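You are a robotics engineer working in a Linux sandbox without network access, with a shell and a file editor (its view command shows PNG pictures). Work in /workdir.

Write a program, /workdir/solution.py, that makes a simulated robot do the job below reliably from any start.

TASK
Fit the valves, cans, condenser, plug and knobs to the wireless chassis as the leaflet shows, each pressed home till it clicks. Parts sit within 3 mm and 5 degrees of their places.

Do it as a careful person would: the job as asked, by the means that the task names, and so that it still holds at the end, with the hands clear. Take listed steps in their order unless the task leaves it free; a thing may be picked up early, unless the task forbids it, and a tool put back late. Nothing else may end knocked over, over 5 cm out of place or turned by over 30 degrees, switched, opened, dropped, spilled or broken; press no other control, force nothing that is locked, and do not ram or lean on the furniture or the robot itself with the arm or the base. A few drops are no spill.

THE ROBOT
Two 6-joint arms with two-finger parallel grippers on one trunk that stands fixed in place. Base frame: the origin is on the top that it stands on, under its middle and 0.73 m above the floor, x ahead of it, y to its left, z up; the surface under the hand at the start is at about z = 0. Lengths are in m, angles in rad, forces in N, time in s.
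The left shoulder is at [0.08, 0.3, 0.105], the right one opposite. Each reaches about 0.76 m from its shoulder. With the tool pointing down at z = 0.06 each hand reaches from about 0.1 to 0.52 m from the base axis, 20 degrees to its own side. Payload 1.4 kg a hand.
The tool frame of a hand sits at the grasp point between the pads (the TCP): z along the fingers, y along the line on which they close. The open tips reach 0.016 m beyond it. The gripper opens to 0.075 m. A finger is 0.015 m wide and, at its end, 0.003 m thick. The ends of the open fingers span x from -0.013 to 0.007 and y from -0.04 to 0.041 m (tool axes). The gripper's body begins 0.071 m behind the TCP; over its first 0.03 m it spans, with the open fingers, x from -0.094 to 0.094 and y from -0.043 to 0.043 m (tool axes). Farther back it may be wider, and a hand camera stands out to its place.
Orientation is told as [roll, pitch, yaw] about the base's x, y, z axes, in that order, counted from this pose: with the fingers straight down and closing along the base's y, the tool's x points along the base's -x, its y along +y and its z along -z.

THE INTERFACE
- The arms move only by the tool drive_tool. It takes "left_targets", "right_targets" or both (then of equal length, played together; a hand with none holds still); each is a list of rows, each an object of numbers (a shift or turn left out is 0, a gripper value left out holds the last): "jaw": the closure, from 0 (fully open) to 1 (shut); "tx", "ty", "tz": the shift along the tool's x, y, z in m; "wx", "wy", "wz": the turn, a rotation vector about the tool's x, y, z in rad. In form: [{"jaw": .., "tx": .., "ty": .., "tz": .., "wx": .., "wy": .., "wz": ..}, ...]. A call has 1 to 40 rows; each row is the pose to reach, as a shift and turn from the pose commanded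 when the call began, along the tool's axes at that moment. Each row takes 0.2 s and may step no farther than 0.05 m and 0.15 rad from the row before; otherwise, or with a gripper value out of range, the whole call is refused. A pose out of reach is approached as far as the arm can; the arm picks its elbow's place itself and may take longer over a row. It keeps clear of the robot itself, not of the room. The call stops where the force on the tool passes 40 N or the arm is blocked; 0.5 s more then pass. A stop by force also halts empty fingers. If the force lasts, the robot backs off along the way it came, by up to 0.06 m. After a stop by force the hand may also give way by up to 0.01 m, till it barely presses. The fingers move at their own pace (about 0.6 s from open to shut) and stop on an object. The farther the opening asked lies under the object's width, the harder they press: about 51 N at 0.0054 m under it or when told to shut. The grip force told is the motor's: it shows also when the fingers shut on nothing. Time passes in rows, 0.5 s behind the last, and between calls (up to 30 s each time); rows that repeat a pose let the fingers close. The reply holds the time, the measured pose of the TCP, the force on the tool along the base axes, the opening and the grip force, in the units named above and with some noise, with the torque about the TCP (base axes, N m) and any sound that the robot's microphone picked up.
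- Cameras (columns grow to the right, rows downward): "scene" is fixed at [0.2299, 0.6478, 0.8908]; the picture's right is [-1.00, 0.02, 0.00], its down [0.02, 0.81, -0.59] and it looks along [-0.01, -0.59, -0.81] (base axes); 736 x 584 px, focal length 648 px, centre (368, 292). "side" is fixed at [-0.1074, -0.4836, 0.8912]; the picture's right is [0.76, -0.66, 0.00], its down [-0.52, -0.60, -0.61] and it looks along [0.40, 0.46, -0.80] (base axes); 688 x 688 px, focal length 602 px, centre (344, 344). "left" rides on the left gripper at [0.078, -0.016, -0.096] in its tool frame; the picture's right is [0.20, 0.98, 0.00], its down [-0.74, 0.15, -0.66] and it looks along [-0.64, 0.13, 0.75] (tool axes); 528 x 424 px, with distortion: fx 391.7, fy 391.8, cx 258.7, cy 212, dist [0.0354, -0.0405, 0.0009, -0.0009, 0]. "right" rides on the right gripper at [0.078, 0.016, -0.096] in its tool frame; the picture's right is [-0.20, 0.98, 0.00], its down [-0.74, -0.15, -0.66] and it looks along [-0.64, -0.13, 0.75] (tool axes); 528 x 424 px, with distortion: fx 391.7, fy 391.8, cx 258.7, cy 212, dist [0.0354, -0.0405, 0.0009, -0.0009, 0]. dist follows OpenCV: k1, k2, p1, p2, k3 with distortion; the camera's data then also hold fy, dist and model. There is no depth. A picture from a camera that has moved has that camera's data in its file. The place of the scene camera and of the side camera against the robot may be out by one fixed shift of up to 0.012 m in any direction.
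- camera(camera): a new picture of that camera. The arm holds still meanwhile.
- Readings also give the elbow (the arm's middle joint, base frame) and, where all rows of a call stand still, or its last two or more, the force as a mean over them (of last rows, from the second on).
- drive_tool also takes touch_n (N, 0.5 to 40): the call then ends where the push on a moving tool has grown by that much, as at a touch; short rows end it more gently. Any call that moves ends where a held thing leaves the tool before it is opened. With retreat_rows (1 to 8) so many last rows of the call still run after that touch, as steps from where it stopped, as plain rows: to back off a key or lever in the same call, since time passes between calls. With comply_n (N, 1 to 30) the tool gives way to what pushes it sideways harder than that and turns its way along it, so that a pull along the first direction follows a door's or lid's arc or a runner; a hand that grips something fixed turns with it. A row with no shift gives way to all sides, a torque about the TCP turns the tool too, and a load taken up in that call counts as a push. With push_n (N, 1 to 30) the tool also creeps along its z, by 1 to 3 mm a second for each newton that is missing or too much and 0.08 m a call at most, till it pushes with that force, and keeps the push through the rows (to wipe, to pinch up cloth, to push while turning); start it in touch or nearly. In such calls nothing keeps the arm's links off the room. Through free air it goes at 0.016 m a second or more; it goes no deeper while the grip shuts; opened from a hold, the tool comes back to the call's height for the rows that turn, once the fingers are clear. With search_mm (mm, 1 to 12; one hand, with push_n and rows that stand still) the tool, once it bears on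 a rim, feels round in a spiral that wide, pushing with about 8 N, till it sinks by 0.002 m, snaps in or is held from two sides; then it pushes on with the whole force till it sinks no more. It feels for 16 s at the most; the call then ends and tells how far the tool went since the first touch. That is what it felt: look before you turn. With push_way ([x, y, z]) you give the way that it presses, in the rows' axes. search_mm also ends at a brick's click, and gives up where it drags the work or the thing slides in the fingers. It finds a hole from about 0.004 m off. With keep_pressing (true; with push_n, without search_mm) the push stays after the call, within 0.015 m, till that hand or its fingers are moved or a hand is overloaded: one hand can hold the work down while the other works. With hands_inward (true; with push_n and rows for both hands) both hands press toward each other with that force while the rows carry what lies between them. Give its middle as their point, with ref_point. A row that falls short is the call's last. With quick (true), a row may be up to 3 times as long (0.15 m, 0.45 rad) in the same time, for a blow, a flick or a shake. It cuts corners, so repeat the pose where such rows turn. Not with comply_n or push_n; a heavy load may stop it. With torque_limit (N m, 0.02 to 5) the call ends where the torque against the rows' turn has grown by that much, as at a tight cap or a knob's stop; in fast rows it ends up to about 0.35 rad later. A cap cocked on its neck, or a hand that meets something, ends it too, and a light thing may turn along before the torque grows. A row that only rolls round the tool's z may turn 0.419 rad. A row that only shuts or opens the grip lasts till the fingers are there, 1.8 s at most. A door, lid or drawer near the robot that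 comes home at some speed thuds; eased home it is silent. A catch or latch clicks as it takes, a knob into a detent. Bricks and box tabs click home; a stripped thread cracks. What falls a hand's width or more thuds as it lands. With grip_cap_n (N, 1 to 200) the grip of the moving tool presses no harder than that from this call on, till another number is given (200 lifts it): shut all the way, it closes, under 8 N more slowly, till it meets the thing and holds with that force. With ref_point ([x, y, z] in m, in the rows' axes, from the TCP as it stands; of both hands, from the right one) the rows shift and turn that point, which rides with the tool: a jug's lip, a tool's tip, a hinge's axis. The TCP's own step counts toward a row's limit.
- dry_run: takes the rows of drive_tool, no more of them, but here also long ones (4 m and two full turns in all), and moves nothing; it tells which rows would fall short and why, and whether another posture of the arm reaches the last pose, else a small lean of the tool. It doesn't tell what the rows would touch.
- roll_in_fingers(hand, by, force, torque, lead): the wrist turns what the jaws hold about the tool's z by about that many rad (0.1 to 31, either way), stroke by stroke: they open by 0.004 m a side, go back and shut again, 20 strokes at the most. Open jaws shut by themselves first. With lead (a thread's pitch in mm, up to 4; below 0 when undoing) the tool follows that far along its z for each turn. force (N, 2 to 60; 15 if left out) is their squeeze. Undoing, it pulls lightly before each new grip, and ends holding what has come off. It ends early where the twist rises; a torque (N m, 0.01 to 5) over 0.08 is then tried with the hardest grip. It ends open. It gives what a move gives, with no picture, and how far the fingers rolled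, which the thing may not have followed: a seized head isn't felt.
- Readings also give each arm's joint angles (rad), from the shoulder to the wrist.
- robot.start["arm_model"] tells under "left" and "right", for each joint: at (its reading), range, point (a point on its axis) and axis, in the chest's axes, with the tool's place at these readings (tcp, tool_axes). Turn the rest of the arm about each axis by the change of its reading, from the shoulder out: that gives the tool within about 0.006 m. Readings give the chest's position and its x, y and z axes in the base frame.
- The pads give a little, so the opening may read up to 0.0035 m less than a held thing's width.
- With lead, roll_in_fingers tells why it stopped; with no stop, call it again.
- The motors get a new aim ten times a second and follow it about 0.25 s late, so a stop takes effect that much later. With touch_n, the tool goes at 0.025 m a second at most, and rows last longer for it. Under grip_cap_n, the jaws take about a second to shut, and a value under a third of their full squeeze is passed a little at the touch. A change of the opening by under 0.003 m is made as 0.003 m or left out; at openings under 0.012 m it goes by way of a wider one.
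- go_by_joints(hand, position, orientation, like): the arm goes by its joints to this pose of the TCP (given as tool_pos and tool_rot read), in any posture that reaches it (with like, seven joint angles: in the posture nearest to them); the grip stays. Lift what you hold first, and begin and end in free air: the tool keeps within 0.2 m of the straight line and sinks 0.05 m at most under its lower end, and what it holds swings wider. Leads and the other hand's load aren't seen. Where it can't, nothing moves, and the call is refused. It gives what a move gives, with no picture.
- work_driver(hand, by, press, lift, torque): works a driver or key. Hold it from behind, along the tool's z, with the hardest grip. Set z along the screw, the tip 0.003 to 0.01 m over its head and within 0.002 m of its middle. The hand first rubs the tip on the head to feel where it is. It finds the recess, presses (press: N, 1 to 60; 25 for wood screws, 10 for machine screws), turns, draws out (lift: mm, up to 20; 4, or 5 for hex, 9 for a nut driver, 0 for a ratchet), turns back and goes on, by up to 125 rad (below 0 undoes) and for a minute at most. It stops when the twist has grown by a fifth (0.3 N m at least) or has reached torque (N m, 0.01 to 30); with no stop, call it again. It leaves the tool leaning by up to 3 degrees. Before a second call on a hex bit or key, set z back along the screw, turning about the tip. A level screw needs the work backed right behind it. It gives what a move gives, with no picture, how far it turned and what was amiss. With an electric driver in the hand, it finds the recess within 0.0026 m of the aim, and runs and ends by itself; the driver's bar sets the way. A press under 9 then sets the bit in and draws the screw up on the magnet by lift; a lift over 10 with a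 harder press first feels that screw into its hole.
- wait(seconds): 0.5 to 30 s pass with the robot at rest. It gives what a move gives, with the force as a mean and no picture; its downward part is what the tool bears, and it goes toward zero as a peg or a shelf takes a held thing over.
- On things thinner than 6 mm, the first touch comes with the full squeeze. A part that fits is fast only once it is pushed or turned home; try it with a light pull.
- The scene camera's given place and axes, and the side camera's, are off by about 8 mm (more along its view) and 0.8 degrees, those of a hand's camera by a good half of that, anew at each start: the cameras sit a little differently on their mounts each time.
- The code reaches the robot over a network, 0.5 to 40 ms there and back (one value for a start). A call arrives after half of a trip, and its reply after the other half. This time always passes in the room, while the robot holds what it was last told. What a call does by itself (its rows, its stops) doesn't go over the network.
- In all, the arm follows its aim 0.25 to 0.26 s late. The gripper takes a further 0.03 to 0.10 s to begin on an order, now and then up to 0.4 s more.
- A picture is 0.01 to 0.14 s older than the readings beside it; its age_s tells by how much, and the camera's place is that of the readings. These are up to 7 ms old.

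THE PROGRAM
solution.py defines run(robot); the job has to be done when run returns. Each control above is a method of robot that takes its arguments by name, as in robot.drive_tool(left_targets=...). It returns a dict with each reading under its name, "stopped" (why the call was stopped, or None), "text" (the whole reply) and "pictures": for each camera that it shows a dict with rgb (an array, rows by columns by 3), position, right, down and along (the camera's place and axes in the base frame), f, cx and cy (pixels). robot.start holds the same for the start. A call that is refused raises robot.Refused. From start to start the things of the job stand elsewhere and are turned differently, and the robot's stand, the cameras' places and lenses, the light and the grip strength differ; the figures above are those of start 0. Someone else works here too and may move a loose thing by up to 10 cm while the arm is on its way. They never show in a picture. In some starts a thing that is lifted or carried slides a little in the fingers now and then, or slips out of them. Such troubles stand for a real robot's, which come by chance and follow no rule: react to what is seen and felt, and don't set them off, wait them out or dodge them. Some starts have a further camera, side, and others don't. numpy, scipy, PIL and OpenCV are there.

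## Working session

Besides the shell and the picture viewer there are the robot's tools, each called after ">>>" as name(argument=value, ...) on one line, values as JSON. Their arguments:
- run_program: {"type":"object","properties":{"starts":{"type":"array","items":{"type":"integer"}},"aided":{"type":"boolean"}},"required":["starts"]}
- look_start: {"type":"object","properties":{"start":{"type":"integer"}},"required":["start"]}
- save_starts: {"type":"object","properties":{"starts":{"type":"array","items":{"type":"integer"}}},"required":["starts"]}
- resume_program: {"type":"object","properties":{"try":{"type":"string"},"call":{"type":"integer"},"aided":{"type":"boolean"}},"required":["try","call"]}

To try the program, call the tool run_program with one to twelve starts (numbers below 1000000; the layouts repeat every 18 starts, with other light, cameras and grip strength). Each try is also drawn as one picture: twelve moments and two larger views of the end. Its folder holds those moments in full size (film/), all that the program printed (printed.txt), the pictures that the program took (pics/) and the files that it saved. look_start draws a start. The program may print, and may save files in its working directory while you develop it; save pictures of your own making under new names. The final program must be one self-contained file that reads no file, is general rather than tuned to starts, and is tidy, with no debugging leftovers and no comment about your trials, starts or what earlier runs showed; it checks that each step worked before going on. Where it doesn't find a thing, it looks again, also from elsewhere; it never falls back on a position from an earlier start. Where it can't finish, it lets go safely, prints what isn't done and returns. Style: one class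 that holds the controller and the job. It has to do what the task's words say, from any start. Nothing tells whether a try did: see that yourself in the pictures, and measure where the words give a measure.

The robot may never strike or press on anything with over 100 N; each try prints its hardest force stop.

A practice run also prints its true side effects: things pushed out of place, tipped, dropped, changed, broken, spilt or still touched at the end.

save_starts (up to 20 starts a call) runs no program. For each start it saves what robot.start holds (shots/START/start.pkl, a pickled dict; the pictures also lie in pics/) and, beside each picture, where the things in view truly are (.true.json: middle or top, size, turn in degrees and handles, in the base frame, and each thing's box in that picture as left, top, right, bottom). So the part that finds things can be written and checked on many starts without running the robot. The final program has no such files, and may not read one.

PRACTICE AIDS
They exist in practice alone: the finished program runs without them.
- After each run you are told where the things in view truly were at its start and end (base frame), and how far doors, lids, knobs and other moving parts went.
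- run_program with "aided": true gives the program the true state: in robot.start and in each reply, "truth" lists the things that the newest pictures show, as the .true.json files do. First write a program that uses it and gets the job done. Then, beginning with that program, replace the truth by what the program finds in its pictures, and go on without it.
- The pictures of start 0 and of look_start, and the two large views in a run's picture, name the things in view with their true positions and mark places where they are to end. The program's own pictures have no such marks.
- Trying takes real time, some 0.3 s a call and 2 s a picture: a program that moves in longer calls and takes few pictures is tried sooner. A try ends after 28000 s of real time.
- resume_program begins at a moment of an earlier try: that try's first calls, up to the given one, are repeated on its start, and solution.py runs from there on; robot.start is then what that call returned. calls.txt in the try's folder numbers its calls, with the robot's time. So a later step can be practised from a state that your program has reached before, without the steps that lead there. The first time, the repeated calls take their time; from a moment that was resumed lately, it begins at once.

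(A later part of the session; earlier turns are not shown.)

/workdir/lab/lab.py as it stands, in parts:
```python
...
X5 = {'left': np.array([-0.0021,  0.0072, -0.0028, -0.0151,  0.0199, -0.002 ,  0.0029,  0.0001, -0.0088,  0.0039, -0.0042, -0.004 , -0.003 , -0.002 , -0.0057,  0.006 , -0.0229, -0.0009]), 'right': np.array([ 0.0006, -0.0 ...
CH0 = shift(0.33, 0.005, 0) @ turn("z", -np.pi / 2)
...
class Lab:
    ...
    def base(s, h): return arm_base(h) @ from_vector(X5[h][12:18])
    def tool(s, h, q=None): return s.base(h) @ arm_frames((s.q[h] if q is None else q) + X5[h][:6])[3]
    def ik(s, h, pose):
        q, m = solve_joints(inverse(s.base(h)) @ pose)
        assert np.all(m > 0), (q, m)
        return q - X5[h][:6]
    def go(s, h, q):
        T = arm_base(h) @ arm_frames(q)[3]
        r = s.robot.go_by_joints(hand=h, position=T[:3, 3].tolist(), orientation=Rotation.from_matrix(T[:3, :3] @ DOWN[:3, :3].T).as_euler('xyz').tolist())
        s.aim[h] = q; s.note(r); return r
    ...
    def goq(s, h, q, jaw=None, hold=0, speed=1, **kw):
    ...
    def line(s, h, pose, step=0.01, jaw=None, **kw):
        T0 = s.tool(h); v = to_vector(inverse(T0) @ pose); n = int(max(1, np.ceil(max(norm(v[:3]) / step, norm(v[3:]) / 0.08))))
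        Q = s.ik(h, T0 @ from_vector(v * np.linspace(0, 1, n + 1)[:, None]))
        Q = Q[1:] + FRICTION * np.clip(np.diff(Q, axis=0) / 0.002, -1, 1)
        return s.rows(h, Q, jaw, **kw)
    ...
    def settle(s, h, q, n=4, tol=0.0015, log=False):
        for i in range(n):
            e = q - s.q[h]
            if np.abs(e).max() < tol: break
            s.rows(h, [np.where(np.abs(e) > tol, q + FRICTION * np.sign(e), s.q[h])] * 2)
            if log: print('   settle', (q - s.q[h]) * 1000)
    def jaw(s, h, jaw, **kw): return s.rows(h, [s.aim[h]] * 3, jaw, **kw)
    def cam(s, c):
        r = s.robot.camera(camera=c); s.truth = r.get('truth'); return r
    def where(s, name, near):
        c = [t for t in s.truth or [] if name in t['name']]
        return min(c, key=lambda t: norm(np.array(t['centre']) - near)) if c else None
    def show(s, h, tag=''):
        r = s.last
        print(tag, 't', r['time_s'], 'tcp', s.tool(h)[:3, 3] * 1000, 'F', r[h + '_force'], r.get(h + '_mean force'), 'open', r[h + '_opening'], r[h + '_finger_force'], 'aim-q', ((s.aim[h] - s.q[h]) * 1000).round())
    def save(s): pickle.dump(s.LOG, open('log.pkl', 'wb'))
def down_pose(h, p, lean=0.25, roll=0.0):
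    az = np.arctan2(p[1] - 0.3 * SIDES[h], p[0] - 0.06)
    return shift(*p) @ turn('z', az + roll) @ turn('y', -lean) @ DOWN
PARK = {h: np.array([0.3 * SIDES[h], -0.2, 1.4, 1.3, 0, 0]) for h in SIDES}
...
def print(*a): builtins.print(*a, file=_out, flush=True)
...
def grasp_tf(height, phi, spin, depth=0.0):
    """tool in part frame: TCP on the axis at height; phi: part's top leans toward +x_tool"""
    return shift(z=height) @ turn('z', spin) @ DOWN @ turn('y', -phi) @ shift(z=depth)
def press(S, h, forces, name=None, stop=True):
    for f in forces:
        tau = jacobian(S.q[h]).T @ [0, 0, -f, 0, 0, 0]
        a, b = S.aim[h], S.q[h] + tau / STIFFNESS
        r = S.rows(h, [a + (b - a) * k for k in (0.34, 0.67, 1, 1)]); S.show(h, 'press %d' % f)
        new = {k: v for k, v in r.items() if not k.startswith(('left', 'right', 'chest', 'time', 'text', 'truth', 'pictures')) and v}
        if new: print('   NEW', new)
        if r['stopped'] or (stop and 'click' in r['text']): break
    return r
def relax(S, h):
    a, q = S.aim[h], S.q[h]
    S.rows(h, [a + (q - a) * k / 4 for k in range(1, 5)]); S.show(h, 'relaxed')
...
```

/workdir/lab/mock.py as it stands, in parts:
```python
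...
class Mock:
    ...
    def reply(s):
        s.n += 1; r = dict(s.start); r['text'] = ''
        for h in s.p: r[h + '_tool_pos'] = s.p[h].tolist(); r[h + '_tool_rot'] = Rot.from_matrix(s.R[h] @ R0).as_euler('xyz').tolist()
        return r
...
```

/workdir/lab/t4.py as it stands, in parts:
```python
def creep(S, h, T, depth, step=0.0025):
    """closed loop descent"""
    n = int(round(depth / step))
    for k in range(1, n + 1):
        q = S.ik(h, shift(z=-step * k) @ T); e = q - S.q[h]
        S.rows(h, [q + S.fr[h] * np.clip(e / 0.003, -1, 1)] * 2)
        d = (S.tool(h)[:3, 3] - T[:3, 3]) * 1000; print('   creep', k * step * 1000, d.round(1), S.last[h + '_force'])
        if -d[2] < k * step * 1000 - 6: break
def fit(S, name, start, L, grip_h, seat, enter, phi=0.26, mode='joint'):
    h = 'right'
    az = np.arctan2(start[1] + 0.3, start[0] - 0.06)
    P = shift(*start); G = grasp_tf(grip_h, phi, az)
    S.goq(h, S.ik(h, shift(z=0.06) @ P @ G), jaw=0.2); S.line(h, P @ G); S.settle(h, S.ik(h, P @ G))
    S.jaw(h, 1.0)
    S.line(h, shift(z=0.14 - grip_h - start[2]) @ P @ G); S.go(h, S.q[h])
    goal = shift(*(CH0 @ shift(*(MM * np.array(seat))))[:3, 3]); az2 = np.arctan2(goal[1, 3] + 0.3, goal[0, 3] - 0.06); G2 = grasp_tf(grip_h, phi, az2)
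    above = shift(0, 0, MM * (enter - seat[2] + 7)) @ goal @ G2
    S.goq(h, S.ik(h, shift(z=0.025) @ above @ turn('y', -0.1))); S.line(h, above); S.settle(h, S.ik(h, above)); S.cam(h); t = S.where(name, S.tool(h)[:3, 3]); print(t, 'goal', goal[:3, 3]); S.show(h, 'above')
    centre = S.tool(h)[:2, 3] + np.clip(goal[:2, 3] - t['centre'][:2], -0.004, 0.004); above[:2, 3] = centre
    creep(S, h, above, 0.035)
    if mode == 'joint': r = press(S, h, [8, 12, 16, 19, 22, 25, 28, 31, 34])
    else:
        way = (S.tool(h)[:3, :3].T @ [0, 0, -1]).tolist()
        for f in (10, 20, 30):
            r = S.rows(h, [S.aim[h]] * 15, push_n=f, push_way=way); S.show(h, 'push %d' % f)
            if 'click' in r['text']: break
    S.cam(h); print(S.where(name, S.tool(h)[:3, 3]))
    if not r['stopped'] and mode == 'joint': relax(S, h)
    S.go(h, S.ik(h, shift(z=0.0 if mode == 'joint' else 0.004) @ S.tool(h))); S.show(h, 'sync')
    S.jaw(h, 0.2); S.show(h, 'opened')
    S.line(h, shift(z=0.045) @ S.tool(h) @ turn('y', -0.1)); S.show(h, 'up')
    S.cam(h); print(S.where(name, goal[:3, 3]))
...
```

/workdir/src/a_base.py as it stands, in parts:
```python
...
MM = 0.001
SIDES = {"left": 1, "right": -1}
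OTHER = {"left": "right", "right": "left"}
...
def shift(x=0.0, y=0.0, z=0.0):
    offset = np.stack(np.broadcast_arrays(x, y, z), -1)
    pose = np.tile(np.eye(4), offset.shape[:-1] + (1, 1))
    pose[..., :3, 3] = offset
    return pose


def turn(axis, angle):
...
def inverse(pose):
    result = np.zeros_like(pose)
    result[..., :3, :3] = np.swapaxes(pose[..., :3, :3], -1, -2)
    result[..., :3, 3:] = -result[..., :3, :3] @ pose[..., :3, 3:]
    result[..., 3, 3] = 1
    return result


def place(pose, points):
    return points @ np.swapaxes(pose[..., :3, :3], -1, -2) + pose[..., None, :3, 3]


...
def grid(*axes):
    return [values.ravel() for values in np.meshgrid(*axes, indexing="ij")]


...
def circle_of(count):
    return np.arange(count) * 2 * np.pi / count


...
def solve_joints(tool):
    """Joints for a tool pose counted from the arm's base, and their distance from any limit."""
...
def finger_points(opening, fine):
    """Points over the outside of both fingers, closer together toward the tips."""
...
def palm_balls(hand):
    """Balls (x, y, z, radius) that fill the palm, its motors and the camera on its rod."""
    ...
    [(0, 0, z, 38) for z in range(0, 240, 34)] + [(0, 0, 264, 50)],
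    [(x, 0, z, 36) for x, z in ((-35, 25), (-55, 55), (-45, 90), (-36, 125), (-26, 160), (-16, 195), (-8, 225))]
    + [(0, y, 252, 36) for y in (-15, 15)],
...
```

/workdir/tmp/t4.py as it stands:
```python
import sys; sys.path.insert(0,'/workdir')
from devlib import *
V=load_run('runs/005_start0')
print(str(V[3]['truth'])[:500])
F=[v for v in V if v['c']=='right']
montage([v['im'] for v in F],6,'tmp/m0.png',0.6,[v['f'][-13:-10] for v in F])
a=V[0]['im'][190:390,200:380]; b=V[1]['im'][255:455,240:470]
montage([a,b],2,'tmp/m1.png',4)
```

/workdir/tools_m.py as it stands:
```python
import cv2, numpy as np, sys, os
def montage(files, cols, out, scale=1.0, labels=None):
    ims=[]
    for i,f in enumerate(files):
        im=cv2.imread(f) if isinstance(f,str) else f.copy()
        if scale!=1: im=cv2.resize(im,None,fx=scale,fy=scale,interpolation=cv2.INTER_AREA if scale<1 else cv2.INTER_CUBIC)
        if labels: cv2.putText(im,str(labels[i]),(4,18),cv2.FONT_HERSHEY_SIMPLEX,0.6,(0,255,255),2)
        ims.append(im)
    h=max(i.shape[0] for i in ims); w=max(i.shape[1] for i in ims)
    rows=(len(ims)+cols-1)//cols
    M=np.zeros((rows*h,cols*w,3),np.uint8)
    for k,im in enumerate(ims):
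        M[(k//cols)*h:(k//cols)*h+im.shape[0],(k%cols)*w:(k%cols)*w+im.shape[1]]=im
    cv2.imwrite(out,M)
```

```bash
cd /workdir
sed -i "s/(stop and 'click' in r\['text'\])/(stop and 'snap' in r['text'])/" lab/lab.py && python3 - <<'E'
s=open('src/a_base.py').read()
s=s.replace("[(x, 0, z, 36) for x, z in ((-35, 25), (-55, 55), (-45, 90), (-36, 125), (-26, 160), (-16, 195), (-8, 225))]","[(x, 0, z, 36) for x, z in ((35, 25), (55, 55), (45, 90), (36, 125), (26, 160), (16, 195), (8, 225))]")
open('src/a_base.py','w').write(s)
t=open('lab/t4.py').read()
open('lab/lab.py','a').write(t[:t.index('def fit(')].replace("; print('   creep', k * step * 1000, d.round(1), S.last[h + '_force'])","").replace("* 1000 - 6: break","* 1000 - 6: break\n    print('   crept', k * step * 1000, d.round(1))"))
E
cat > lab/t5.py <<'E'
def balls(h, T, opening):
    b = np.vstack([finger_points(opening, True), palm_balls(h)]); return np.c_[place(T, b[:, :3]), b[:, 3]]
def gap(a, b): return (cdist(a[:, :3], b[:, :3]) - a[:, 3:] - b[:, 3]).min()
def ikm(S, h, T):
    q, m = solve_joints(inverse(S.base(h)) @ T); return q - X5[h][:6], m
def job(S, name, centre, axis_deg, L, R, a, hA, hB, seat, enter):
    b = OTHER[a]; P = shift(*centre) @ turn('z', np.radians(axis_deg)) @ turn('y', np.pi / 2) @ shift(z=-L / 2)
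    best = (-1,)
    for phi in np.radians([70, 90, 110, -70, -90, -110]):
        for spin in np.radians([0, 180]):
            G = grasp_tf(hA, phi, spin, -0.002); T = P @ G
            if T[2, 2] > -0.5: continue
            m = ikm(S, a, np.array([T, T @ shift(z=-0.05), shift(z=0.1) @ T]))[1].min() - 0.2 * abs(abs(phi) - np.pi / 2)
            if m > best[0]: best = (m, G, phi)
    m, GA, phi = best; print('pick', m, np.degrees(phi))
    wide = 2 * R + 0.02; jaw = 1 - wide / 0.075
    pos = np.stack(grid([0.28, 0.34], [-0.05, 0.05], [0.22, 0.28]), -1); az, el, sp = grid(circle_of(12), np.radians([20, 50, 80, 110]), circle_of(12))
    H = (shift(*pos.T)[:, None] @ (turn('z', az) @ turn('y', el) @ turn('z', sp) @ shift(z=-L / 2))[None]).reshape(-1, 4, 4)
    mA = np.minimum(ikm(S, a, H @ GA)[1], ikm(S, a, H @ GA @ shift(z=-0.06))[1]); best = (-1,)
    for spin in circle_of(12):
        GB = grasp_tf(hB, 0.33, spin); g = min(gap(balls(a, GA, o1), balls(b, GB, o2)) for o1, o2 in ((2 * R, wide), (2 * R, 2 * R), (wide, 2 * R)))
        m = np.minimum(mA, np.minimum(ikm(S, b, H @ GB)[1], ikm(S, b, H @ shift(z=0.06) @ GB)[1])); k = m.argmax(); print('spin', round(np.degrees(spin)), 'gap', round(g * 1000), 'margin', m[k].round(2), (m > 0.1).sum())
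        score = min(m[k], 0.4) + min(g, 0.012) * 30
        if g > 0.004 and score > best[0]: best = (score, GB, H[k], spin)
    _, GB, Hk, spin = best; print('chosen', np.degrees(spin), Hk)
    T = P @ GA
    S.goq(a, S.ik(a, shift(z=0.1) @ T), jaw=jaw); S.line(a, T @ shift(z=-0.05)); S.cam(a); S.line(a, T); S.settle(a, S.ik(a, T)); S.jaw(a, 1.0); S.show(a, 'closed')
    S.line(a, shift(z=0.1) @ T); S.cam(a); S.goq(a, PARK[a]); S.goq(a, S.ik(a, Hk @ GA)); S.settle(a, S.ik(a, Hk @ GA), 2)
    S.goq(b, S.ik(b, Hk @ shift(z=0.06) @ GB), jaw=jaw); S.settle(b, S.ik(b, Hk @ shift(z=0.06) @ GB), 2); S.cam(b); print(S.where(name, Hk[:3, 3]), place(Hk, np.array([[0, 0, L / 2]])))
    S.line(b, Hk @ GB); S.settle(b, S.ik(b, Hk @ GB), 3); S.cam(b); S.cam(a); S.cam('side'); S.jaw(b, 1.0); S.show(b, 'taken'); S.show(a, 'giver')
    S.jaw(a, jaw); S.line(a, Hk @ GA @ shift(z=-0.06)); S.cam(b); S.cam(a); S.show(b, 'held'); S.goq(a, PARK[a]); S.go(b, S.q[b]); S.go(a, S.q[a]); h = b
    goal = shift(*(CH0 @ shift(*(MM * np.array(seat))))[:3, 3]); az2 = np.arctan2(goal[1, 3] - 0.3 * SIDES[h], goal[0, 3] - 0.06); G2 = grasp_tf(hB, 0.33, az2)
    above = shift(0, 0, MM * (enter - seat[2] + 7)) @ goal @ G2
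    S.goq(h, S.ik(h, shift(z=0.025) @ above @ turn('y', -0.25))); S.line(h, above); S.settle(h, S.ik(h, above)); S.cam(h); t = S.where(name, S.tool(h)[:3, 3]); print(t, 'goal', goal[:3, 3]); S.show(h, 'above')
    centre = S.tool(h)[:2, 3] + np.clip(goal[:2, 3] - t['centre'][:2], -0.006, 0.006); above[:2, 3] = centre
    creep(S, h, above, MM * (enter - seat[2] + 22)); S.cam(h); print(S.where(name, S.tool(h)[:3, 3]))
    r = press(S, h, [8, 12, 15, 18, 21, 24, 27, 30])
    if not r['stopped']: relax(S, h)
    S.go(h, S.q[h]); S.jaw(h, jaw); S.line(h, shift(z=0.04) @ S.tool(h) @ turn('y', -0.2)); S.cam(h); print(S.where(name, goal[:3, 3])); S.goq(h, PARK[h])
def run(robot):
    S = Lab(robot); S.fr = {k: np.array([6, 16, 17, 19, 13, 12]) * 1e-3 for k in SIDES}
    try:
        for h in SIDES: S.go(h, S.ik(h, down_pose(h, [0.33, 0.3 * SIDES[h], 0.22], 0.4))); S.goq(h, PARK[h])
        job(S, 'screening can', [0.413, -0.188, 0.029], -133, 0.052, 0.019, 'right', 0.012, 0.044, (-45, 63, 40), 76)
        job(S, 'gold valve', [0.366, 0.211, 0.027], 125, 0.086, 0.017, 'left', 0.038, 0.074, (-60, 0, 43), 51)
    finally: S.save()
E
cat src/a_base.py lab/lab.py lab/t5.py | sed 's/\[8, 12, 15, 18, 21, 24, 27, 30\]/[2]/' > solution.py; python3 lab/mock.py 2>&1 | tail -5; cat src/a_base.py lab/lab.py lab/t5.py > solution.py; grep -E "^(pick|spin|chosen| \[)" /tmp/mock/out.txt
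```

```text
ok 132 calls
pick 0.37948208414009044 -70.0
spin 0 gap -19 margin 0.3 10
spin 30 gap 2 margin 0.14 4
spin 60 gap 0 margin 0.19 4
spin 90 gap 6 margin 0.46 18
spin 120 gap -3 margin 0.51 43
spin 150 gap -16 margin 0.6 56
spin 180 gap -17 margin 0.61 60
spin 210 gap -17 margin 0.61 57
spin 240 gap -17 margin 0.61 46
spin 270 gap -1 margin 0.61 37
spin 300 gap 2 margin 0.5 30
spin 330 gap 1 margin 0.32 19
chosen 90.0 [[-0.0868 -0.1504 -0.9848  0.3056]
 [ 0.866  -0.5     0.     -0.05  ]
 [-0.4924 -0.8529  0.1736  0.2155]
 [ 0.      0.      0.      1.    ]]
pick 0.36832852889893497 -70.0
spin 0 gap -17 margin 0.23 9
spin 30 gap -1 margin 0.32 15
spin 60 gap 2 margin 0.46 28
spin 90 gap -1 margin 0.52 34
spin 120 gap -14 margin 0.62 44
spin 150 gap -16 margin 0.62 52
spin 180 gap -18 margin 0.62 56
spin 210 gap -16 margin 0.61 52
spin 240 gap -2 margin 0.45 41
spin 270 gap 4 margin 0.33 13
spin 300 gap -1 margin 0.17 2
spin 330 gap 3 margin 0.12 2
chosen 270.0 [[-0.0868  0.1504 -0.9848  0.3823]
 [-0.866  -0.5     0.      0.05  ]
 [-0.4924  0.8529  0.1736  0.2125]
 [ 0.      0.      0.      1.    ]]
```

```bash
cd /workdir && sed -i 's/np.radians(\[70, 90, 110, -70, -90, -110\])/np.radians([105, -105, -115])/; s/0.029\], -133,/0.029], -43,/' lab/t5.py && cat src/a_base.py lab/lab.py lab/t5.py | sed 's/\[8, 12, 15, 18, 21, 24, 27, 30\]/[2]/' > solution.py; python3 lab/mock.py 2>&1 | tail -5; cat src/a_base.py lab/lab.py lab/t5.py > solution.py; grep -E "^(pick|spin|chosen| \[)" /tmp/mock/out.txt
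```

```text
             ~~~~^^^^^^^^^^^^^^^^^^^^^
  File "/workdir/solution.py", line 329, in ik
    assert np.all(m > 0), (q, m)
           ~~~~~~^^^^^^^
AssertionError: (array([-0.4094,  0.5936,  1.1202,  1.6706,  0.1214,  0.5378]), np.float64(-0.1346325953362011))
pick 0.22854887789250722 -115.0
spin 0 gap 9 margin 0.34 19
spin 30 gap 7 margin 0.39 10
spin 60 gap 14 margin 0.3 4
spin 90 gap 16 margin 0.06 0
spin 120 gap 10 margin 0.3 16
spin 150 gap 7 margin 0.5 28
spin 180 gap 10 margin 0.5 37
spin 210 gap 7 margin 0.49 36
spin 240 gap 10 margin 0.46 38
spin 270 gap 16 margin 0.45 38
spin 300 gap 14 margin 0.45 40
spin 330 gap 7 margin 0.43 32
chosen 270.0 [[ 0.3578 -0.3802 -0.8529  0.3622]
 [ 0.7934 -0.3578  0.4924  0.0372]
 [-0.4924 -0.8529  0.1736  0.2755]
 [ 0.      0.      0.      1.    ]]
pick -0.186992472896031 -105.00000000000001
spin 0 gap 12 margin 0.32 21
spin 30 gap 13 margin 0.39 35
spin 60 gap 16 margin 0.5 47
spin 90 gap 18 margin 0.5 48
spin 120 gap 15 margin 0.48 48
spin 150 gap 13 margin 0.5 46
spin 180 gap 14 margin 0.52 45
spin 210 gap 13 margin 0.56 37
spin 240 gap 15 margin 0.31 21
spin 270 gap 18 margin 0.17 3
spin 300 gap 16 margin 0.33 4
spin 330 gap 13 margin 0.33 9
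chosen 59.99999999999999 [[ 0.3578  0.3802 -0.8529  0.3767]
 [-0.7934 -0.3578 -0.4924 -0.0288]
 [-0.4924  0.8529  0.1736  0.2725]
 [ 0.      0.      0.      1.    ]]
```

```bash
cd /workdir && sed -i 's/np.radians(\[105, -105, -115\])/np.radians([-115] if L < 0.06 else [90, -90])/; s/shift(z=0.1) @ T/shift(z=0.07) @ T/g' lab/t5.py && cat src/a_base.py lab/lab.py lab/t5.py | sed 's/\[8, 12, 15, 18, 21, 24, 27, 30\]/[2]/' > solution.py; python3 lab/mock.py 2>&1 | tail -5; cat src/a_base.py lab/lab.py lab/t5.py > solution.py; grep -E "^(pick|spin|chosen| \[)" /tmp/mock/out.txt | tail -17
```

```text
ok 131 calls
pick 0.23889039902229947 -90.0
spin 0 gap -18 margin 0.29 19
spin 30 gap 12 margin 0.31 30
spin 60 gap 10 margin 0.51 43
spin 90 gap 14 margin 0.52 46
spin 120 gap 10 margin 0.57 48
spin 150 gap 11 margin 0.61 50
spin 180 gap 13 margin 0.62 52
spin 210 gap 11 margin 0.62 44
spin 240 gap 10 margin 0.38 30
spin 270 gap 14 margin 0.25 7
spin 300 gap 10 margin 0.17 2
spin 330 gap 12 margin 0.23 6
chosen 90.0 [[ 0.3578  0.3802 -0.8529  0.3767]
 [-0.7934 -0.3578 -0.4924  0.0712]
 [-0.4924  0.8529  0.1736  0.2725]
 [ 0.      0.      0.      1.    ]]
```

>>> run_program(starts=[0], aided=true)

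```text
start 0: the program crashed; ended at 19 s after 15 calls; force stops 1, the hardest at 41 N; side effects: none; picture: runs/013_start0/film.png
truly, at the start (base frame, m): wireless chassis middle [0.33, 0.005, 0.04], turned -90.0 degrees; red valve middle [0.143, 0.346, 0.016], turned 139.0 degrees; gold valve middle [0.366, 0.211, 0.027], turned 35.0 degrees; grey valve middle [0.429, 0.383, 0.015], turned 86.0 degrees; slim glass valve middle [0.286, 0.193, 0.024], turned 128.0 degrees; fat glass valve middle [0.327, 0.369, 0.02], turned 83.0 degrees; screening can middle [0.413, -0.188, 0.029], turned 137.0 degrees; screening can middle [0.563, -0.345, 0.019], turned 152.0 degrees; blue condenser middle [0.415, -0.337, 0.04], turned -90.0 degrees; brown knob middle [0.263, -0.352, 0.02], turned 45.0 degrees; cream knob middle [0.303, -0.2, 0.02], turned -92.0 degrees; brown knob middle [0.243, -0.27, 0.02], turned -9.0 degrees; black voltage plug middle [0.342, -0.284, 0.017], turned -73.0 degrees; valve board middle [0.34, 0.27, 0.01], turned -90.0 degrees; knob board middle [0.34, -0.275, 0.011], turned -90.0 degrees; checked cloth middle [0.33, 0.477, 0.022], its own corners [[0.297, 0.388, 0.001], [0.413, 0.452, 0.001], [0.427, 0.48, 0.001], [0.192, 0.529, 0.001]], 28% lying open
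truly, at the end (base frame, m): wireless chassis middle [0.33, 0.005, 0.04], turned -90.0 degrees; red valve middle [0.143, 0.346, 0.016], turned 139.0 degrees; gold valve middle [0.366, 0.211, 0.027], turned 35.0 degrees; grey valve middle [0.429, 0.383, 0.015], turned 86.0 degrees; slim glass valve middle [0.286, 0.193, 0.024], turned 128.0 degrees; fat glass valve middle [0.327, 0.369, 0.02], turned 83.0 degrees; screening can middle [0.413, -0.188, 0.029], turned 137.0 degrees; screening can middle [0.563, -0.345, 0.019], turned 152.0 degrees; blue condenser middle [0.415, -0.337, 0.04], turned -90.0 degrees; brown knob middle [0.263, -0.352, 0.02], turned 45.0 degrees; cream knob middle [0.303, -0.2, 0.02], turned -92.0 degrees; brown knob middle [0.243, -0.27, 0.02], turned -9.0 degrees; black voltage plug middle [0.342, -0.284, 0.017], turned -73.0 degrees; knob board middle [0.34, -0.275, 0.011], turned -90.0 degrees; checked cloth middle [0.33, 0.477, 0.022], its own corners [[0.297, 0.388, 0.001], [0.413, 0.452, 0.001], [0.427, 0.48, 0.001], [0.192, 0.529, 0.001]], 28% lying open; wireless leaflet middle [0.583, 0.061, 0.133], turned -94.0 degrees
Traceback (most recent call last):
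  File "solution.py", line 463, in run
    job(S, 'screening can', [0.413, -0.188, 0.029], -43, 0.052, 0.019, 'right', 0.012, 0.044, (-45, 63, 40), 76)
    ~~~^^^^^^^^^^^^^^^^^^^^^^^^^^^^^^^^^^^^^^^^^^^^^^^^^^^^^^^^^^^^^^^^^^^^^^^^^^^^^^^^^^^^^^^^^^^^^^^^^^^^^^^^^
  File "solution.py", line 447, in job
    S.line(a, shift(z=0.07) @ T); S.cam(a); S.goq(a, PARK[a]); S.goq(a, S.ik(a, Hk @ GA)); S.settle(a, S.ik(a, Hk @ GA), 2)
    ~~~~~~^^^^^^^^^^^^^^^^^^^^^^
  File "solution.py", line 358, in line
    return s.rows(h, Q, jaw, **kw)
           ~~~~~~^^^^^^^^^^^^^^^^^
  File "solution.py", line 340, in rows
    r = s.robot.drive_tool(**{h + '_targets': rows}, **kw); s.aim[h] = np.array(Q[-1]); s.note(r)
Refused: row 1 steps farther than a row can; nothing moved
```

```bash
cd /workdir && cat runs/013_start0/out.txt | grep -vE "settled|^spin|^ \[" | cut -c1-300; python3 -c "
from tools_m import *
import glob
f=sorted(glob.glob('runs/013_start0/pics/*.png'))[4:]
print(len(f))
montage([cv2.resize(cv2.imread(x),(528,424)) for x in f],5,'tmp/m.png',0.7,[x.split('/')[-1] for x in f])
"
```

```text
pick 0.22985977164023386 -115.0
chosen 270.0 [[ 0.3578 -0.3802 -0.8529  0.3622]
STOP right stopped in row 2 (right hand): the force on the tool passed its limit at 41 N (the readings are from after the stop); the commanded pose is now the measured one
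   TEXT stopped in row 2 (right hand): the force on the tool passed its limit at 41 N (the readings are from after the stop); the commanded pose is now the measured one
closed t 18.8 tcp [ 399.9195 -170.9771   86.5702] F [-1.4, -1.1, 1.6] [-1.5, -0.78, 1.46] open 0.0 38.6 aim-q [ -77.  148.   81. -136.  103.  -48.]
1
```

View /workdir/tmp/m.png

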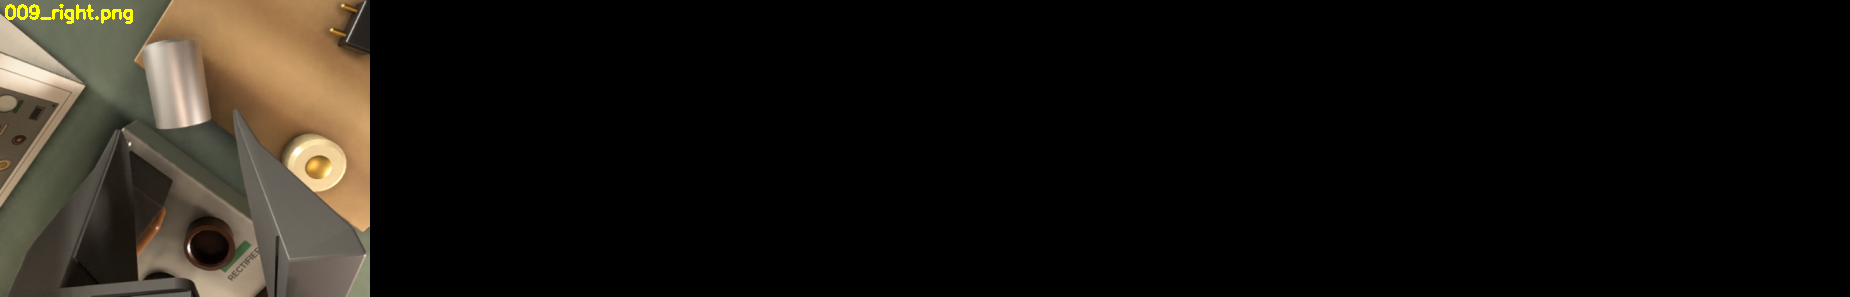

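```bash
cd /workdir && python3 - <<'E'
s=open('lab/t5.py').read()
s=s.replace("        job(S, 'screening can', [0.413, -0.188, 0.029], -43, 0.052, 0.019, 'right', 0.012, 0.044, (-45, 63, 40), 76)\n","")
s=s.replace("(-60, 0, 43), 51)\n","(-60, 0, 43), 51)\n        job(S, 'fat glass', [0.327, 0.369, 0.02], -7, 0.08, 0.02, 'left', 0.036, 0.064, (120, 0, 43), 51)\n")
open('lab/t5.py','w').write(s)
E
cat src/a_base.py lab/lab.py lab/t5.py | sed 's/\[8, 12, 15, 18, 21, 24, 27, 30\]/[2]/' > solution.py; python3 lab/mock.py 2>&1 | tail -5; cat src/a_base.py lab/lab.py lab/t5.py > solution.py; grep -E "^(pick|spin|chosen| \[)" /tmp/mock/out.txt | tail -17
```

```text
    ~~~^^^^^^^^^^^^^^^^^^^^^^^^^^^^^^^^^^^^^^^^^^^^^^^^^^^^^^^^^^^^^^^^^^^^^^^^^^^^^^^^^^^^^^^^^^^^^^
  File "/workdir/solution.py", line 444, in job
    _, GB, Hk, spin = best; print('chosen', np.degrees(spin), Hk)
    ^^^^^^^^^^^^^^^
ValueError: not enough values to unpack (expected 4, got 1)
chosen 90.0 [[ 0.3578  0.3802 -0.8529  0.3767]
 [-0.7934 -0.3578 -0.4924  0.0712]
 [-0.4924  0.8529  0.1736  0.2725]
 [ 0.      0.      0.      1.    ]]
pick 0.312512790282798 90.0
spin 0 gap -13 margin 0.59 53
spin 30 gap -6 margin 0.66 95
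spin 60 gap -6 margin 0.73 123
spin 90 gap 2 margin 0.76 131
spin 120 gap -1 margin 0.76 132
spin 150 gap 1 margin 0.74 118
spin 180 gap 1 margin 0.72 97
spin 210 gap 1 margin 0.67 67
spin 240 gap -1 margin 0.49 31
spin 270 gap 2 margin 0.19 4
spin 300 gap -6 margin 0.18 4
spin 330 gap -1 margin 0.29 19
```

```bash
cd /workdir && sed -i "s/'left', 0.036, 0.064,/'left', 0.031, 0.066,/" lab/t5.py; cat src/a_base.py lab/lab.py lab/t5.py | sed 's/\[8, 12, 15, 18, 21, 24, 27, 30\]/[2]/' > solution.py; python3 lab/mock.py 2>&1 | tail -5; cat src/a_base.py lab/lab.py lab/t5.py > solution.py; grep -E "^(pick|spin|chosen| \[)" /tmp/mock/out.txt | tail -17
```

```text
    ~~~^^^^^^^^^^^^^^^^^^^^^^^^^^^^^^^^^^^^^^^^^^^^^^^^^^^^^^^^^^^^^^^^^^^^^^^^^^^^^^^^^^^^^^^^^^^^^^
  File "/workdir/solution.py", line 444, in job
    _, GB, Hk, spin = best; print('chosen', np.degrees(spin), Hk)
    ^^^^^^^^^^^^^^^
ValueError: not enough values to unpack (expected 4, got 1)
chosen 90.0 [[ 0.3578  0.3802 -0.8529  0.3767]
 [-0.7934 -0.3578 -0.4924  0.0712]
 [-0.4924  0.8529  0.1736  0.2725]
 [ 0.      0.      0.      1.    ]]
pick 0.31578636587319986 90.0
spin 0 gap -7 margin 0.58 52
spin 30 gap -2 margin 0.66 92
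spin 60 gap -2 margin 0.73 119
spin 90 gap 2 margin 0.75 127
spin 120 gap 0 margin 0.76 128
spin 150 gap 1 margin 0.74 114
spin 180 gap 2 margin 0.71 94
spin 210 gap 1 margin 0.67 66
spin 240 gap 0 margin 0.49 30
spin 270 gap 2 margin 0.2 3
spin 300 gap -2 margin 0.18 4
spin 330 gap 2 margin 0.3 19
```

```bash
cd /workdir && sed -i "s/else \[90, -90\])/else [90, -90] if L > 0.083 else [108])/; s/'left', 0.031, 0.066,/'left', 0.034, 0.066,/" lab/t5.py; cat src/a_base.py lab/lab.py lab/t5.py | sed 's/\[8, 12, 15, 18, 21, 24, 27, 30\]/[2]/' > solution.py; python3 lab/mock.py 2>&1 | tail -5; cat src/a_base.py lab/lab.py lab/t5.py > solution.py; grep -E "^(pick|spin|chosen| \[)" /tmp/mock/out.txt | tail -17
```

```text
ok 118 calls
pick 0.5443262051928089 108.0
spin 0 gap 4 margin 0.54 59
spin 30 gap 2 margin 0.67 99
spin 60 gap 2 margin 0.64 114
spin 90 gap 8 margin 0.67 118
spin 120 gap 2 margin 0.67 113
spin 150 gap 2 margin 0.67 99
spin 180 gap 3 margin 0.67 77
spin 210 gap 2 margin 0.59 49
spin 240 gap 2 margin 0.43 17
spin 270 gap 8 margin 0.11 1
spin 300 gap 2 margin 0.31 4
spin 330 gap 2 margin 0.39 22
chosen 90.0 [[ 0.1547  0.9107 -0.383   0.2953]
 [-0.7321 -0.1547 -0.6634 -0.0235]
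 [-0.6634  0.383   0.6428  0.1943]
 [ 0.      0.      0.      1.    ]]
```

>>> run_program(starts=[0], aided=true)

```text
start 0: the program ran to its end; ended at 139 s after 125 calls; force stops 0; side effects: none; picture: runs/014_start0/film.png
truly, at the start (base frame, m): wireless chassis middle [0.33, 0.005, 0.04], turned -90.0 degrees; red valve middle [0.143, 0.346, 0.016], turned 139.0 degrees; gold valve middle [0.366, 0.211, 0.027], turned 35.0 degrees; grey valve middle [0.429, 0.383, 0.015], turned 86.0 degrees; slim glass valve middle [0.286, 0.193, 0.024], turned 128.0 degrees; fat glass valve middle [0.327, 0.369, 0.02], turned 83.0 degrees; screening can middle [0.413, -0.188, 0.029], turned 137.0 degrees; screening can middle [0.563, -0.345, 0.019], turned 152.0 degrees; blue condenser middle [0.415, -0.337, 0.04], turned -90.0 degrees; brown knob middle [0.263, -0.352, 0.02], turned 45.0 degrees; cream knob middle [0.303, -0.2, 0.02], turned -92.0 degrees; brown knob middle [0.243, -0.27, 0.02], turned -9.0 degrees; black voltage plug middle [0.342, -0.284, 0.017], turned -73.0 degrees; valve board middle [0.34, 0.27, 0.01], turned -90.0 degrees; knob board middle [0.34, -0.275, 0.011], turned -90.0 degrees; checked cloth middle [0.33, 0.477, 0.022], its own corners [[0.297, 0.388, 0.001], [0.413, 0.452, 0.001], [0.427, 0.48, 0.001], [0.192, 0.529, 0.001]], 28% lying open
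truly, at the end (base frame, m): wireless chassis middle [0.33, 0.005, 0.04], turned -90.0 degrees; red valve middle [0.143, 0.346, 0.016], turned 139.0 degrees; gold valve middle [0.331, 0.066, 0.085], turned 143.0 degrees; grey valve middle [0.429, 0.383, 0.015], turned 86.0 degrees; slim glass valve middle [0.285, 0.192, 0.024], turned 128.0 degrees; fat glass valve middle [0.334, -0.113, 0.083], turned 46.0 degrees; screening can middle [0.413, -0.188, 0.029], turned 137.0 degrees; screening can middle [0.563, -0.345, 0.019], turned 152.0 degrees; blue condenser middle [0.415, -0.337, 0.04], turned -90.0 degrees; brown knob middle [0.263, -0.352, 0.02], turned 45.0 degrees; cream knob middle [0.303, -0.2, 0.02], turned -92.0 degrees; brown knob middle [0.243, -0.27, 0.02], turned -9.0 degrees; black voltage plug middle [0.342, -0.284, 0.017], turned -73.0 degrees; yellow shirt middle [0.317, -0.479, 0.024], its own corners (two of the hem, then the upper outer ends) [[0.221, -0.466, 0.005], [0.403, -0.391, 0.003], [0.36, -0.454, 0.008], [0.323, -0.534, 0.003]], the middle of its top edge [0.293, -0.413, 0.001], 20% lying open; checked cloth middle [0.329, 0.477, 0.022], its own corners [[0.299, 0.387, 0.001], [0.413, 0.452, 0.001], [0.427, 0.48, 0.001], [0.192, 0.53, 0.002]], 28% lying open; knob board middle [0.34, -0.275, 0.011], turned -90.0 degrees
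```

```bash
cd /workdir && cat runs/014_start0/out.txt | grep -vE "settled|^spin|^ \[" | cut -c1-300; python3 -c "
from tools_m import *
import glob
f=sorted(glob.glob('runs/014_start0/pics/*.png'))[4:]
print(len(f))
montage([cv2.resize(cv2.imread(x),(528,424)) for x in f],5,'tmp/m.png',0.7,[x.split('/')[-1] for x in f])
"
```

```text
pick 0.23889039902229947 -90.0
chosen 90.0 [[ 0.3578  0.3802 -0.8529  0.3767]
closed t 15.3 tcp [368.4022 208.292   29.364 ] F [0.6, 0.1, 0.8] [1.15, -0.38, 0.86] open 0.0334 50.9 aim-q [-4.  0. -0. 11.  0. -1.]
{'name': 'gold valve', 'centre': [0.341, 0.051, 0.279], 'size': [0.034, 0.034, 0.086], 'yaw': 113.0, 'tilt': 77, 'foot_top_z': [0.247, 0.311]} [[0.34 0.05 0.28]]
taken t 35.7 tcp [312.3571  34.3652 284.9288] F [0.3, -1.1, 1.4] [-0.15, -0.92, 1.73] open 0.033 50.7 aim-q [-2. 17. -3.  2.  1. -8.]
giver t 35.7 tcp [341.741   54.1684 278.6987] F [-1.8, 0.7, -1.1] [-1.56, 0.54, -2.34] open 0.0333 50.0 aim-q [ -0.   0. -15. -26. -11.   5.]
held t 39.0 tcp [312.3573  34.3534 284.6362] F [-0.8, -0.4, 2.0] None open 0.033 51.2 aim-q [-2. 16. -3.  1.  2. -7.]
{'name': 'gold valve', 'centre': [0.328, 0.063, 0.097], 'size': [0.034, 0.034, 0.086], 'yaw': 143.0, 'tilt': 3, 'foot_top_z': [0.053, 0.141]} goal [0.33  0.065 0.043]
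above t 51.3 tcp [330.021   63.9995 130.8199] F [-2.8, -4.1, -0.7] None open 0.033 50.5 aim-q [ -1.   2. -20.  -8.   4.   1.]
   crept 15.0 [-0.5 -0.3 -7.5]
{'name': 'gold valve', 'centre': [0.33, 0.066, 0.091], 'size': [0.034, 0.034, 0.086], 'yaw': 143.0, 'tilt': 1, 'foot_top_z': [0.048, 0.135]}
press 8 t 58.1 tcp [330.5157  65.6216 123.4938] F [-0.4, -0.8, 5.9] None open 0.033 50.7 aim-q [-2. 44. 26. 41. -1. -1.]
press 12 t 59.4 tcp [329.8226  65.5045 122.7375] F [-1.4, -2.7, 7.9] None open 0.033 51.1 aim-q [-0. 64. 45. 57. -4. -1.]
press 15 t 60.7 tcp [329.2514  65.5651 120.6914] F [-1.4, -0.2, 13.0] None open 0.033 50.8 aim-q [-2. 79. 53. 74. -2. -0.]
press 18 t 62.0 tcp [328.6527  64.7432 119.0782] F [-3.0, -3.9, 14.5] None open 0.033 50.8 aim-q [ 1. 97. 65. 83. -5. -0.]
   TEXT heard: snap
press 21 t 63.3 tcp [328.3931  64.7881 114.8602] F [-0.7, -2.5, 17.1] None open 0.033 50.8 aim-q [ -1. 110.  69. 102.  -4.  -2.]
   NEW {'heard': 'snap'}
relaxed t 64.7 tcp [330.0826  67.0461 118.6516] F [2.9, 2.2, 2.7] None open 0.033 50.5 aim-q [-1.  4.  6.  6.  3. -1.]
{'name': 'gold valve', 'centre': [0.331, 0.066, 0.085], 'size': [0.034, 0.034, 0.086], 'yaw': 143.0, 'tilt': 2, 'foot_top_z': [0.042, 0.129]}
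pick 0.5443262051928089 108.0
chosen 90.0 [[ 0.1547  0.9107 -0.383   0.2953]
closed t 81.5 tcp [316.8839 366.6114  24.2302] F [-2.8, -1.5, 11.5] [-2.9, -0.53, 11.47] open 0.039 50.9 aim-q [ -3.  38.  30. -55.  16.   7.]
{'name': 'fat glass valve', 'centre': [0.276, -0.053, 0.218], 'size': [0.04, 0.04, 0.08], 'yaw': 3.0, 'tilt': 47, 'foot_top_z': [0.171, 0.266]} [[ 0.28 -0.05  0.22]]
taken t 100.7 tcp [269.6363 -69.3416 235.3362] F [-1.6, 1.3, -1.0] [-1.39, -0.23, 0.04] open 0.0384 51.2 aim-q [ 0. 12.  1.  8. -3.  1.]
giver t 100.7 tcp [279.2596 -40.652  212.5406] F [0.6, -0.4, -3.7] [0.1, -0.31, -3.55] open 0.0389 50.7 aim-q [ -1. -12. -27.  14.   0.   2.]
held t 103.7 tcp [269.6082 -69.2078 233.2829] F [-1.8, -0.5, 0.2] None open 0.0384 51.2 aim-q [ 0.  8. -1.  6. -3.  1.]
{'name': 'fat glass valve', 'centre': [0.326, -0.116, 0.098], 'size': [0.04, 0.04, 0.08], 'yaw': 45.0, 'tilt': 7, 'foot_top_z': [0.056, 0.141]} goal [ 0.33  -0.115  0.043]
above t 116.7 tcp [ 329.38   -115.5512  121.9851] F [2.5, 3.1, 1.0] None open 0.0383 50.5 aim-q [ -8. -13.  11.   2.  -1.   2.]
   crept 20.0 [  2.7   2.3 -13. ]
{'name': 'fat glass valve', 'centre': [0.334, -0.113, 0.088], 'size': [0.04, 0.04, 0.08], 'yaw': 45.0, 'tilt': 6, 'foot_top_z': [0.046, 0.13]}
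press 8 t 125.3 tcp [ 335.3981 -112.2031  110.7584] F [0.3, 1.7, 8.4] None open 0.0383 50.8 aim-q [-2. 32. 30. 40. -1. -2.]
press 12 t 126.7 tcp [ 334.7063 -112.027   109.9871] F [0.0, 0.3, 10.1] None open 0.0383 50.0 aim-q [-1. 46. 44. 61. -3.  0.]
press 15 t 128.0 tcp [ 334.0222 -111.9592  108.2292] F [1.5, 2.4, 15.1] None open 0.0383 50.3 aim-q [-1. 57. 53. 79. -3. -2.]
press 18 t 129.3 tcp [ 333.2241 -112.4757  106.7867] F [0.4, 0.3, 15.6] None open 0.0383 50.7 aim-q [ 0. 70. 64. 90. -4. -0.]
press 21 t 130.6 tcp [ 333.1155 -112.6753  105.8384] F [1.0, 0.7, 19.9] None open 0.0383 50.7 aim-q [  1.  80.  79. 101.  -7.   0.]
   TEXT heard: snap
press 24 t 131.9 tcp [ 331.9357 -113.6296  101.3822] F [-0.2, 0.5, 21.2] None open 0.0383 51.2 aim-q [  0.  88.  81. 118.  -5.  -1.]
   NEW {'heard': 'snap'}
relaxed t 133.2 tcp [ 335.7359 -111.5603  106.0213] F [-0.4, 1.0, 2.8] None open 0.0383 50.2 aim-q [-0.  6.  9.  8.  5. -2.]
{'name': 'fat glass valve', 'centre': [0.334, -0.113, 0.083], 'size': [0.04, 0.04, 0.08], 'yaw': 46.0, 'tilt': 7, 'foot_top_z': [0.041, 0.126]}
22
```

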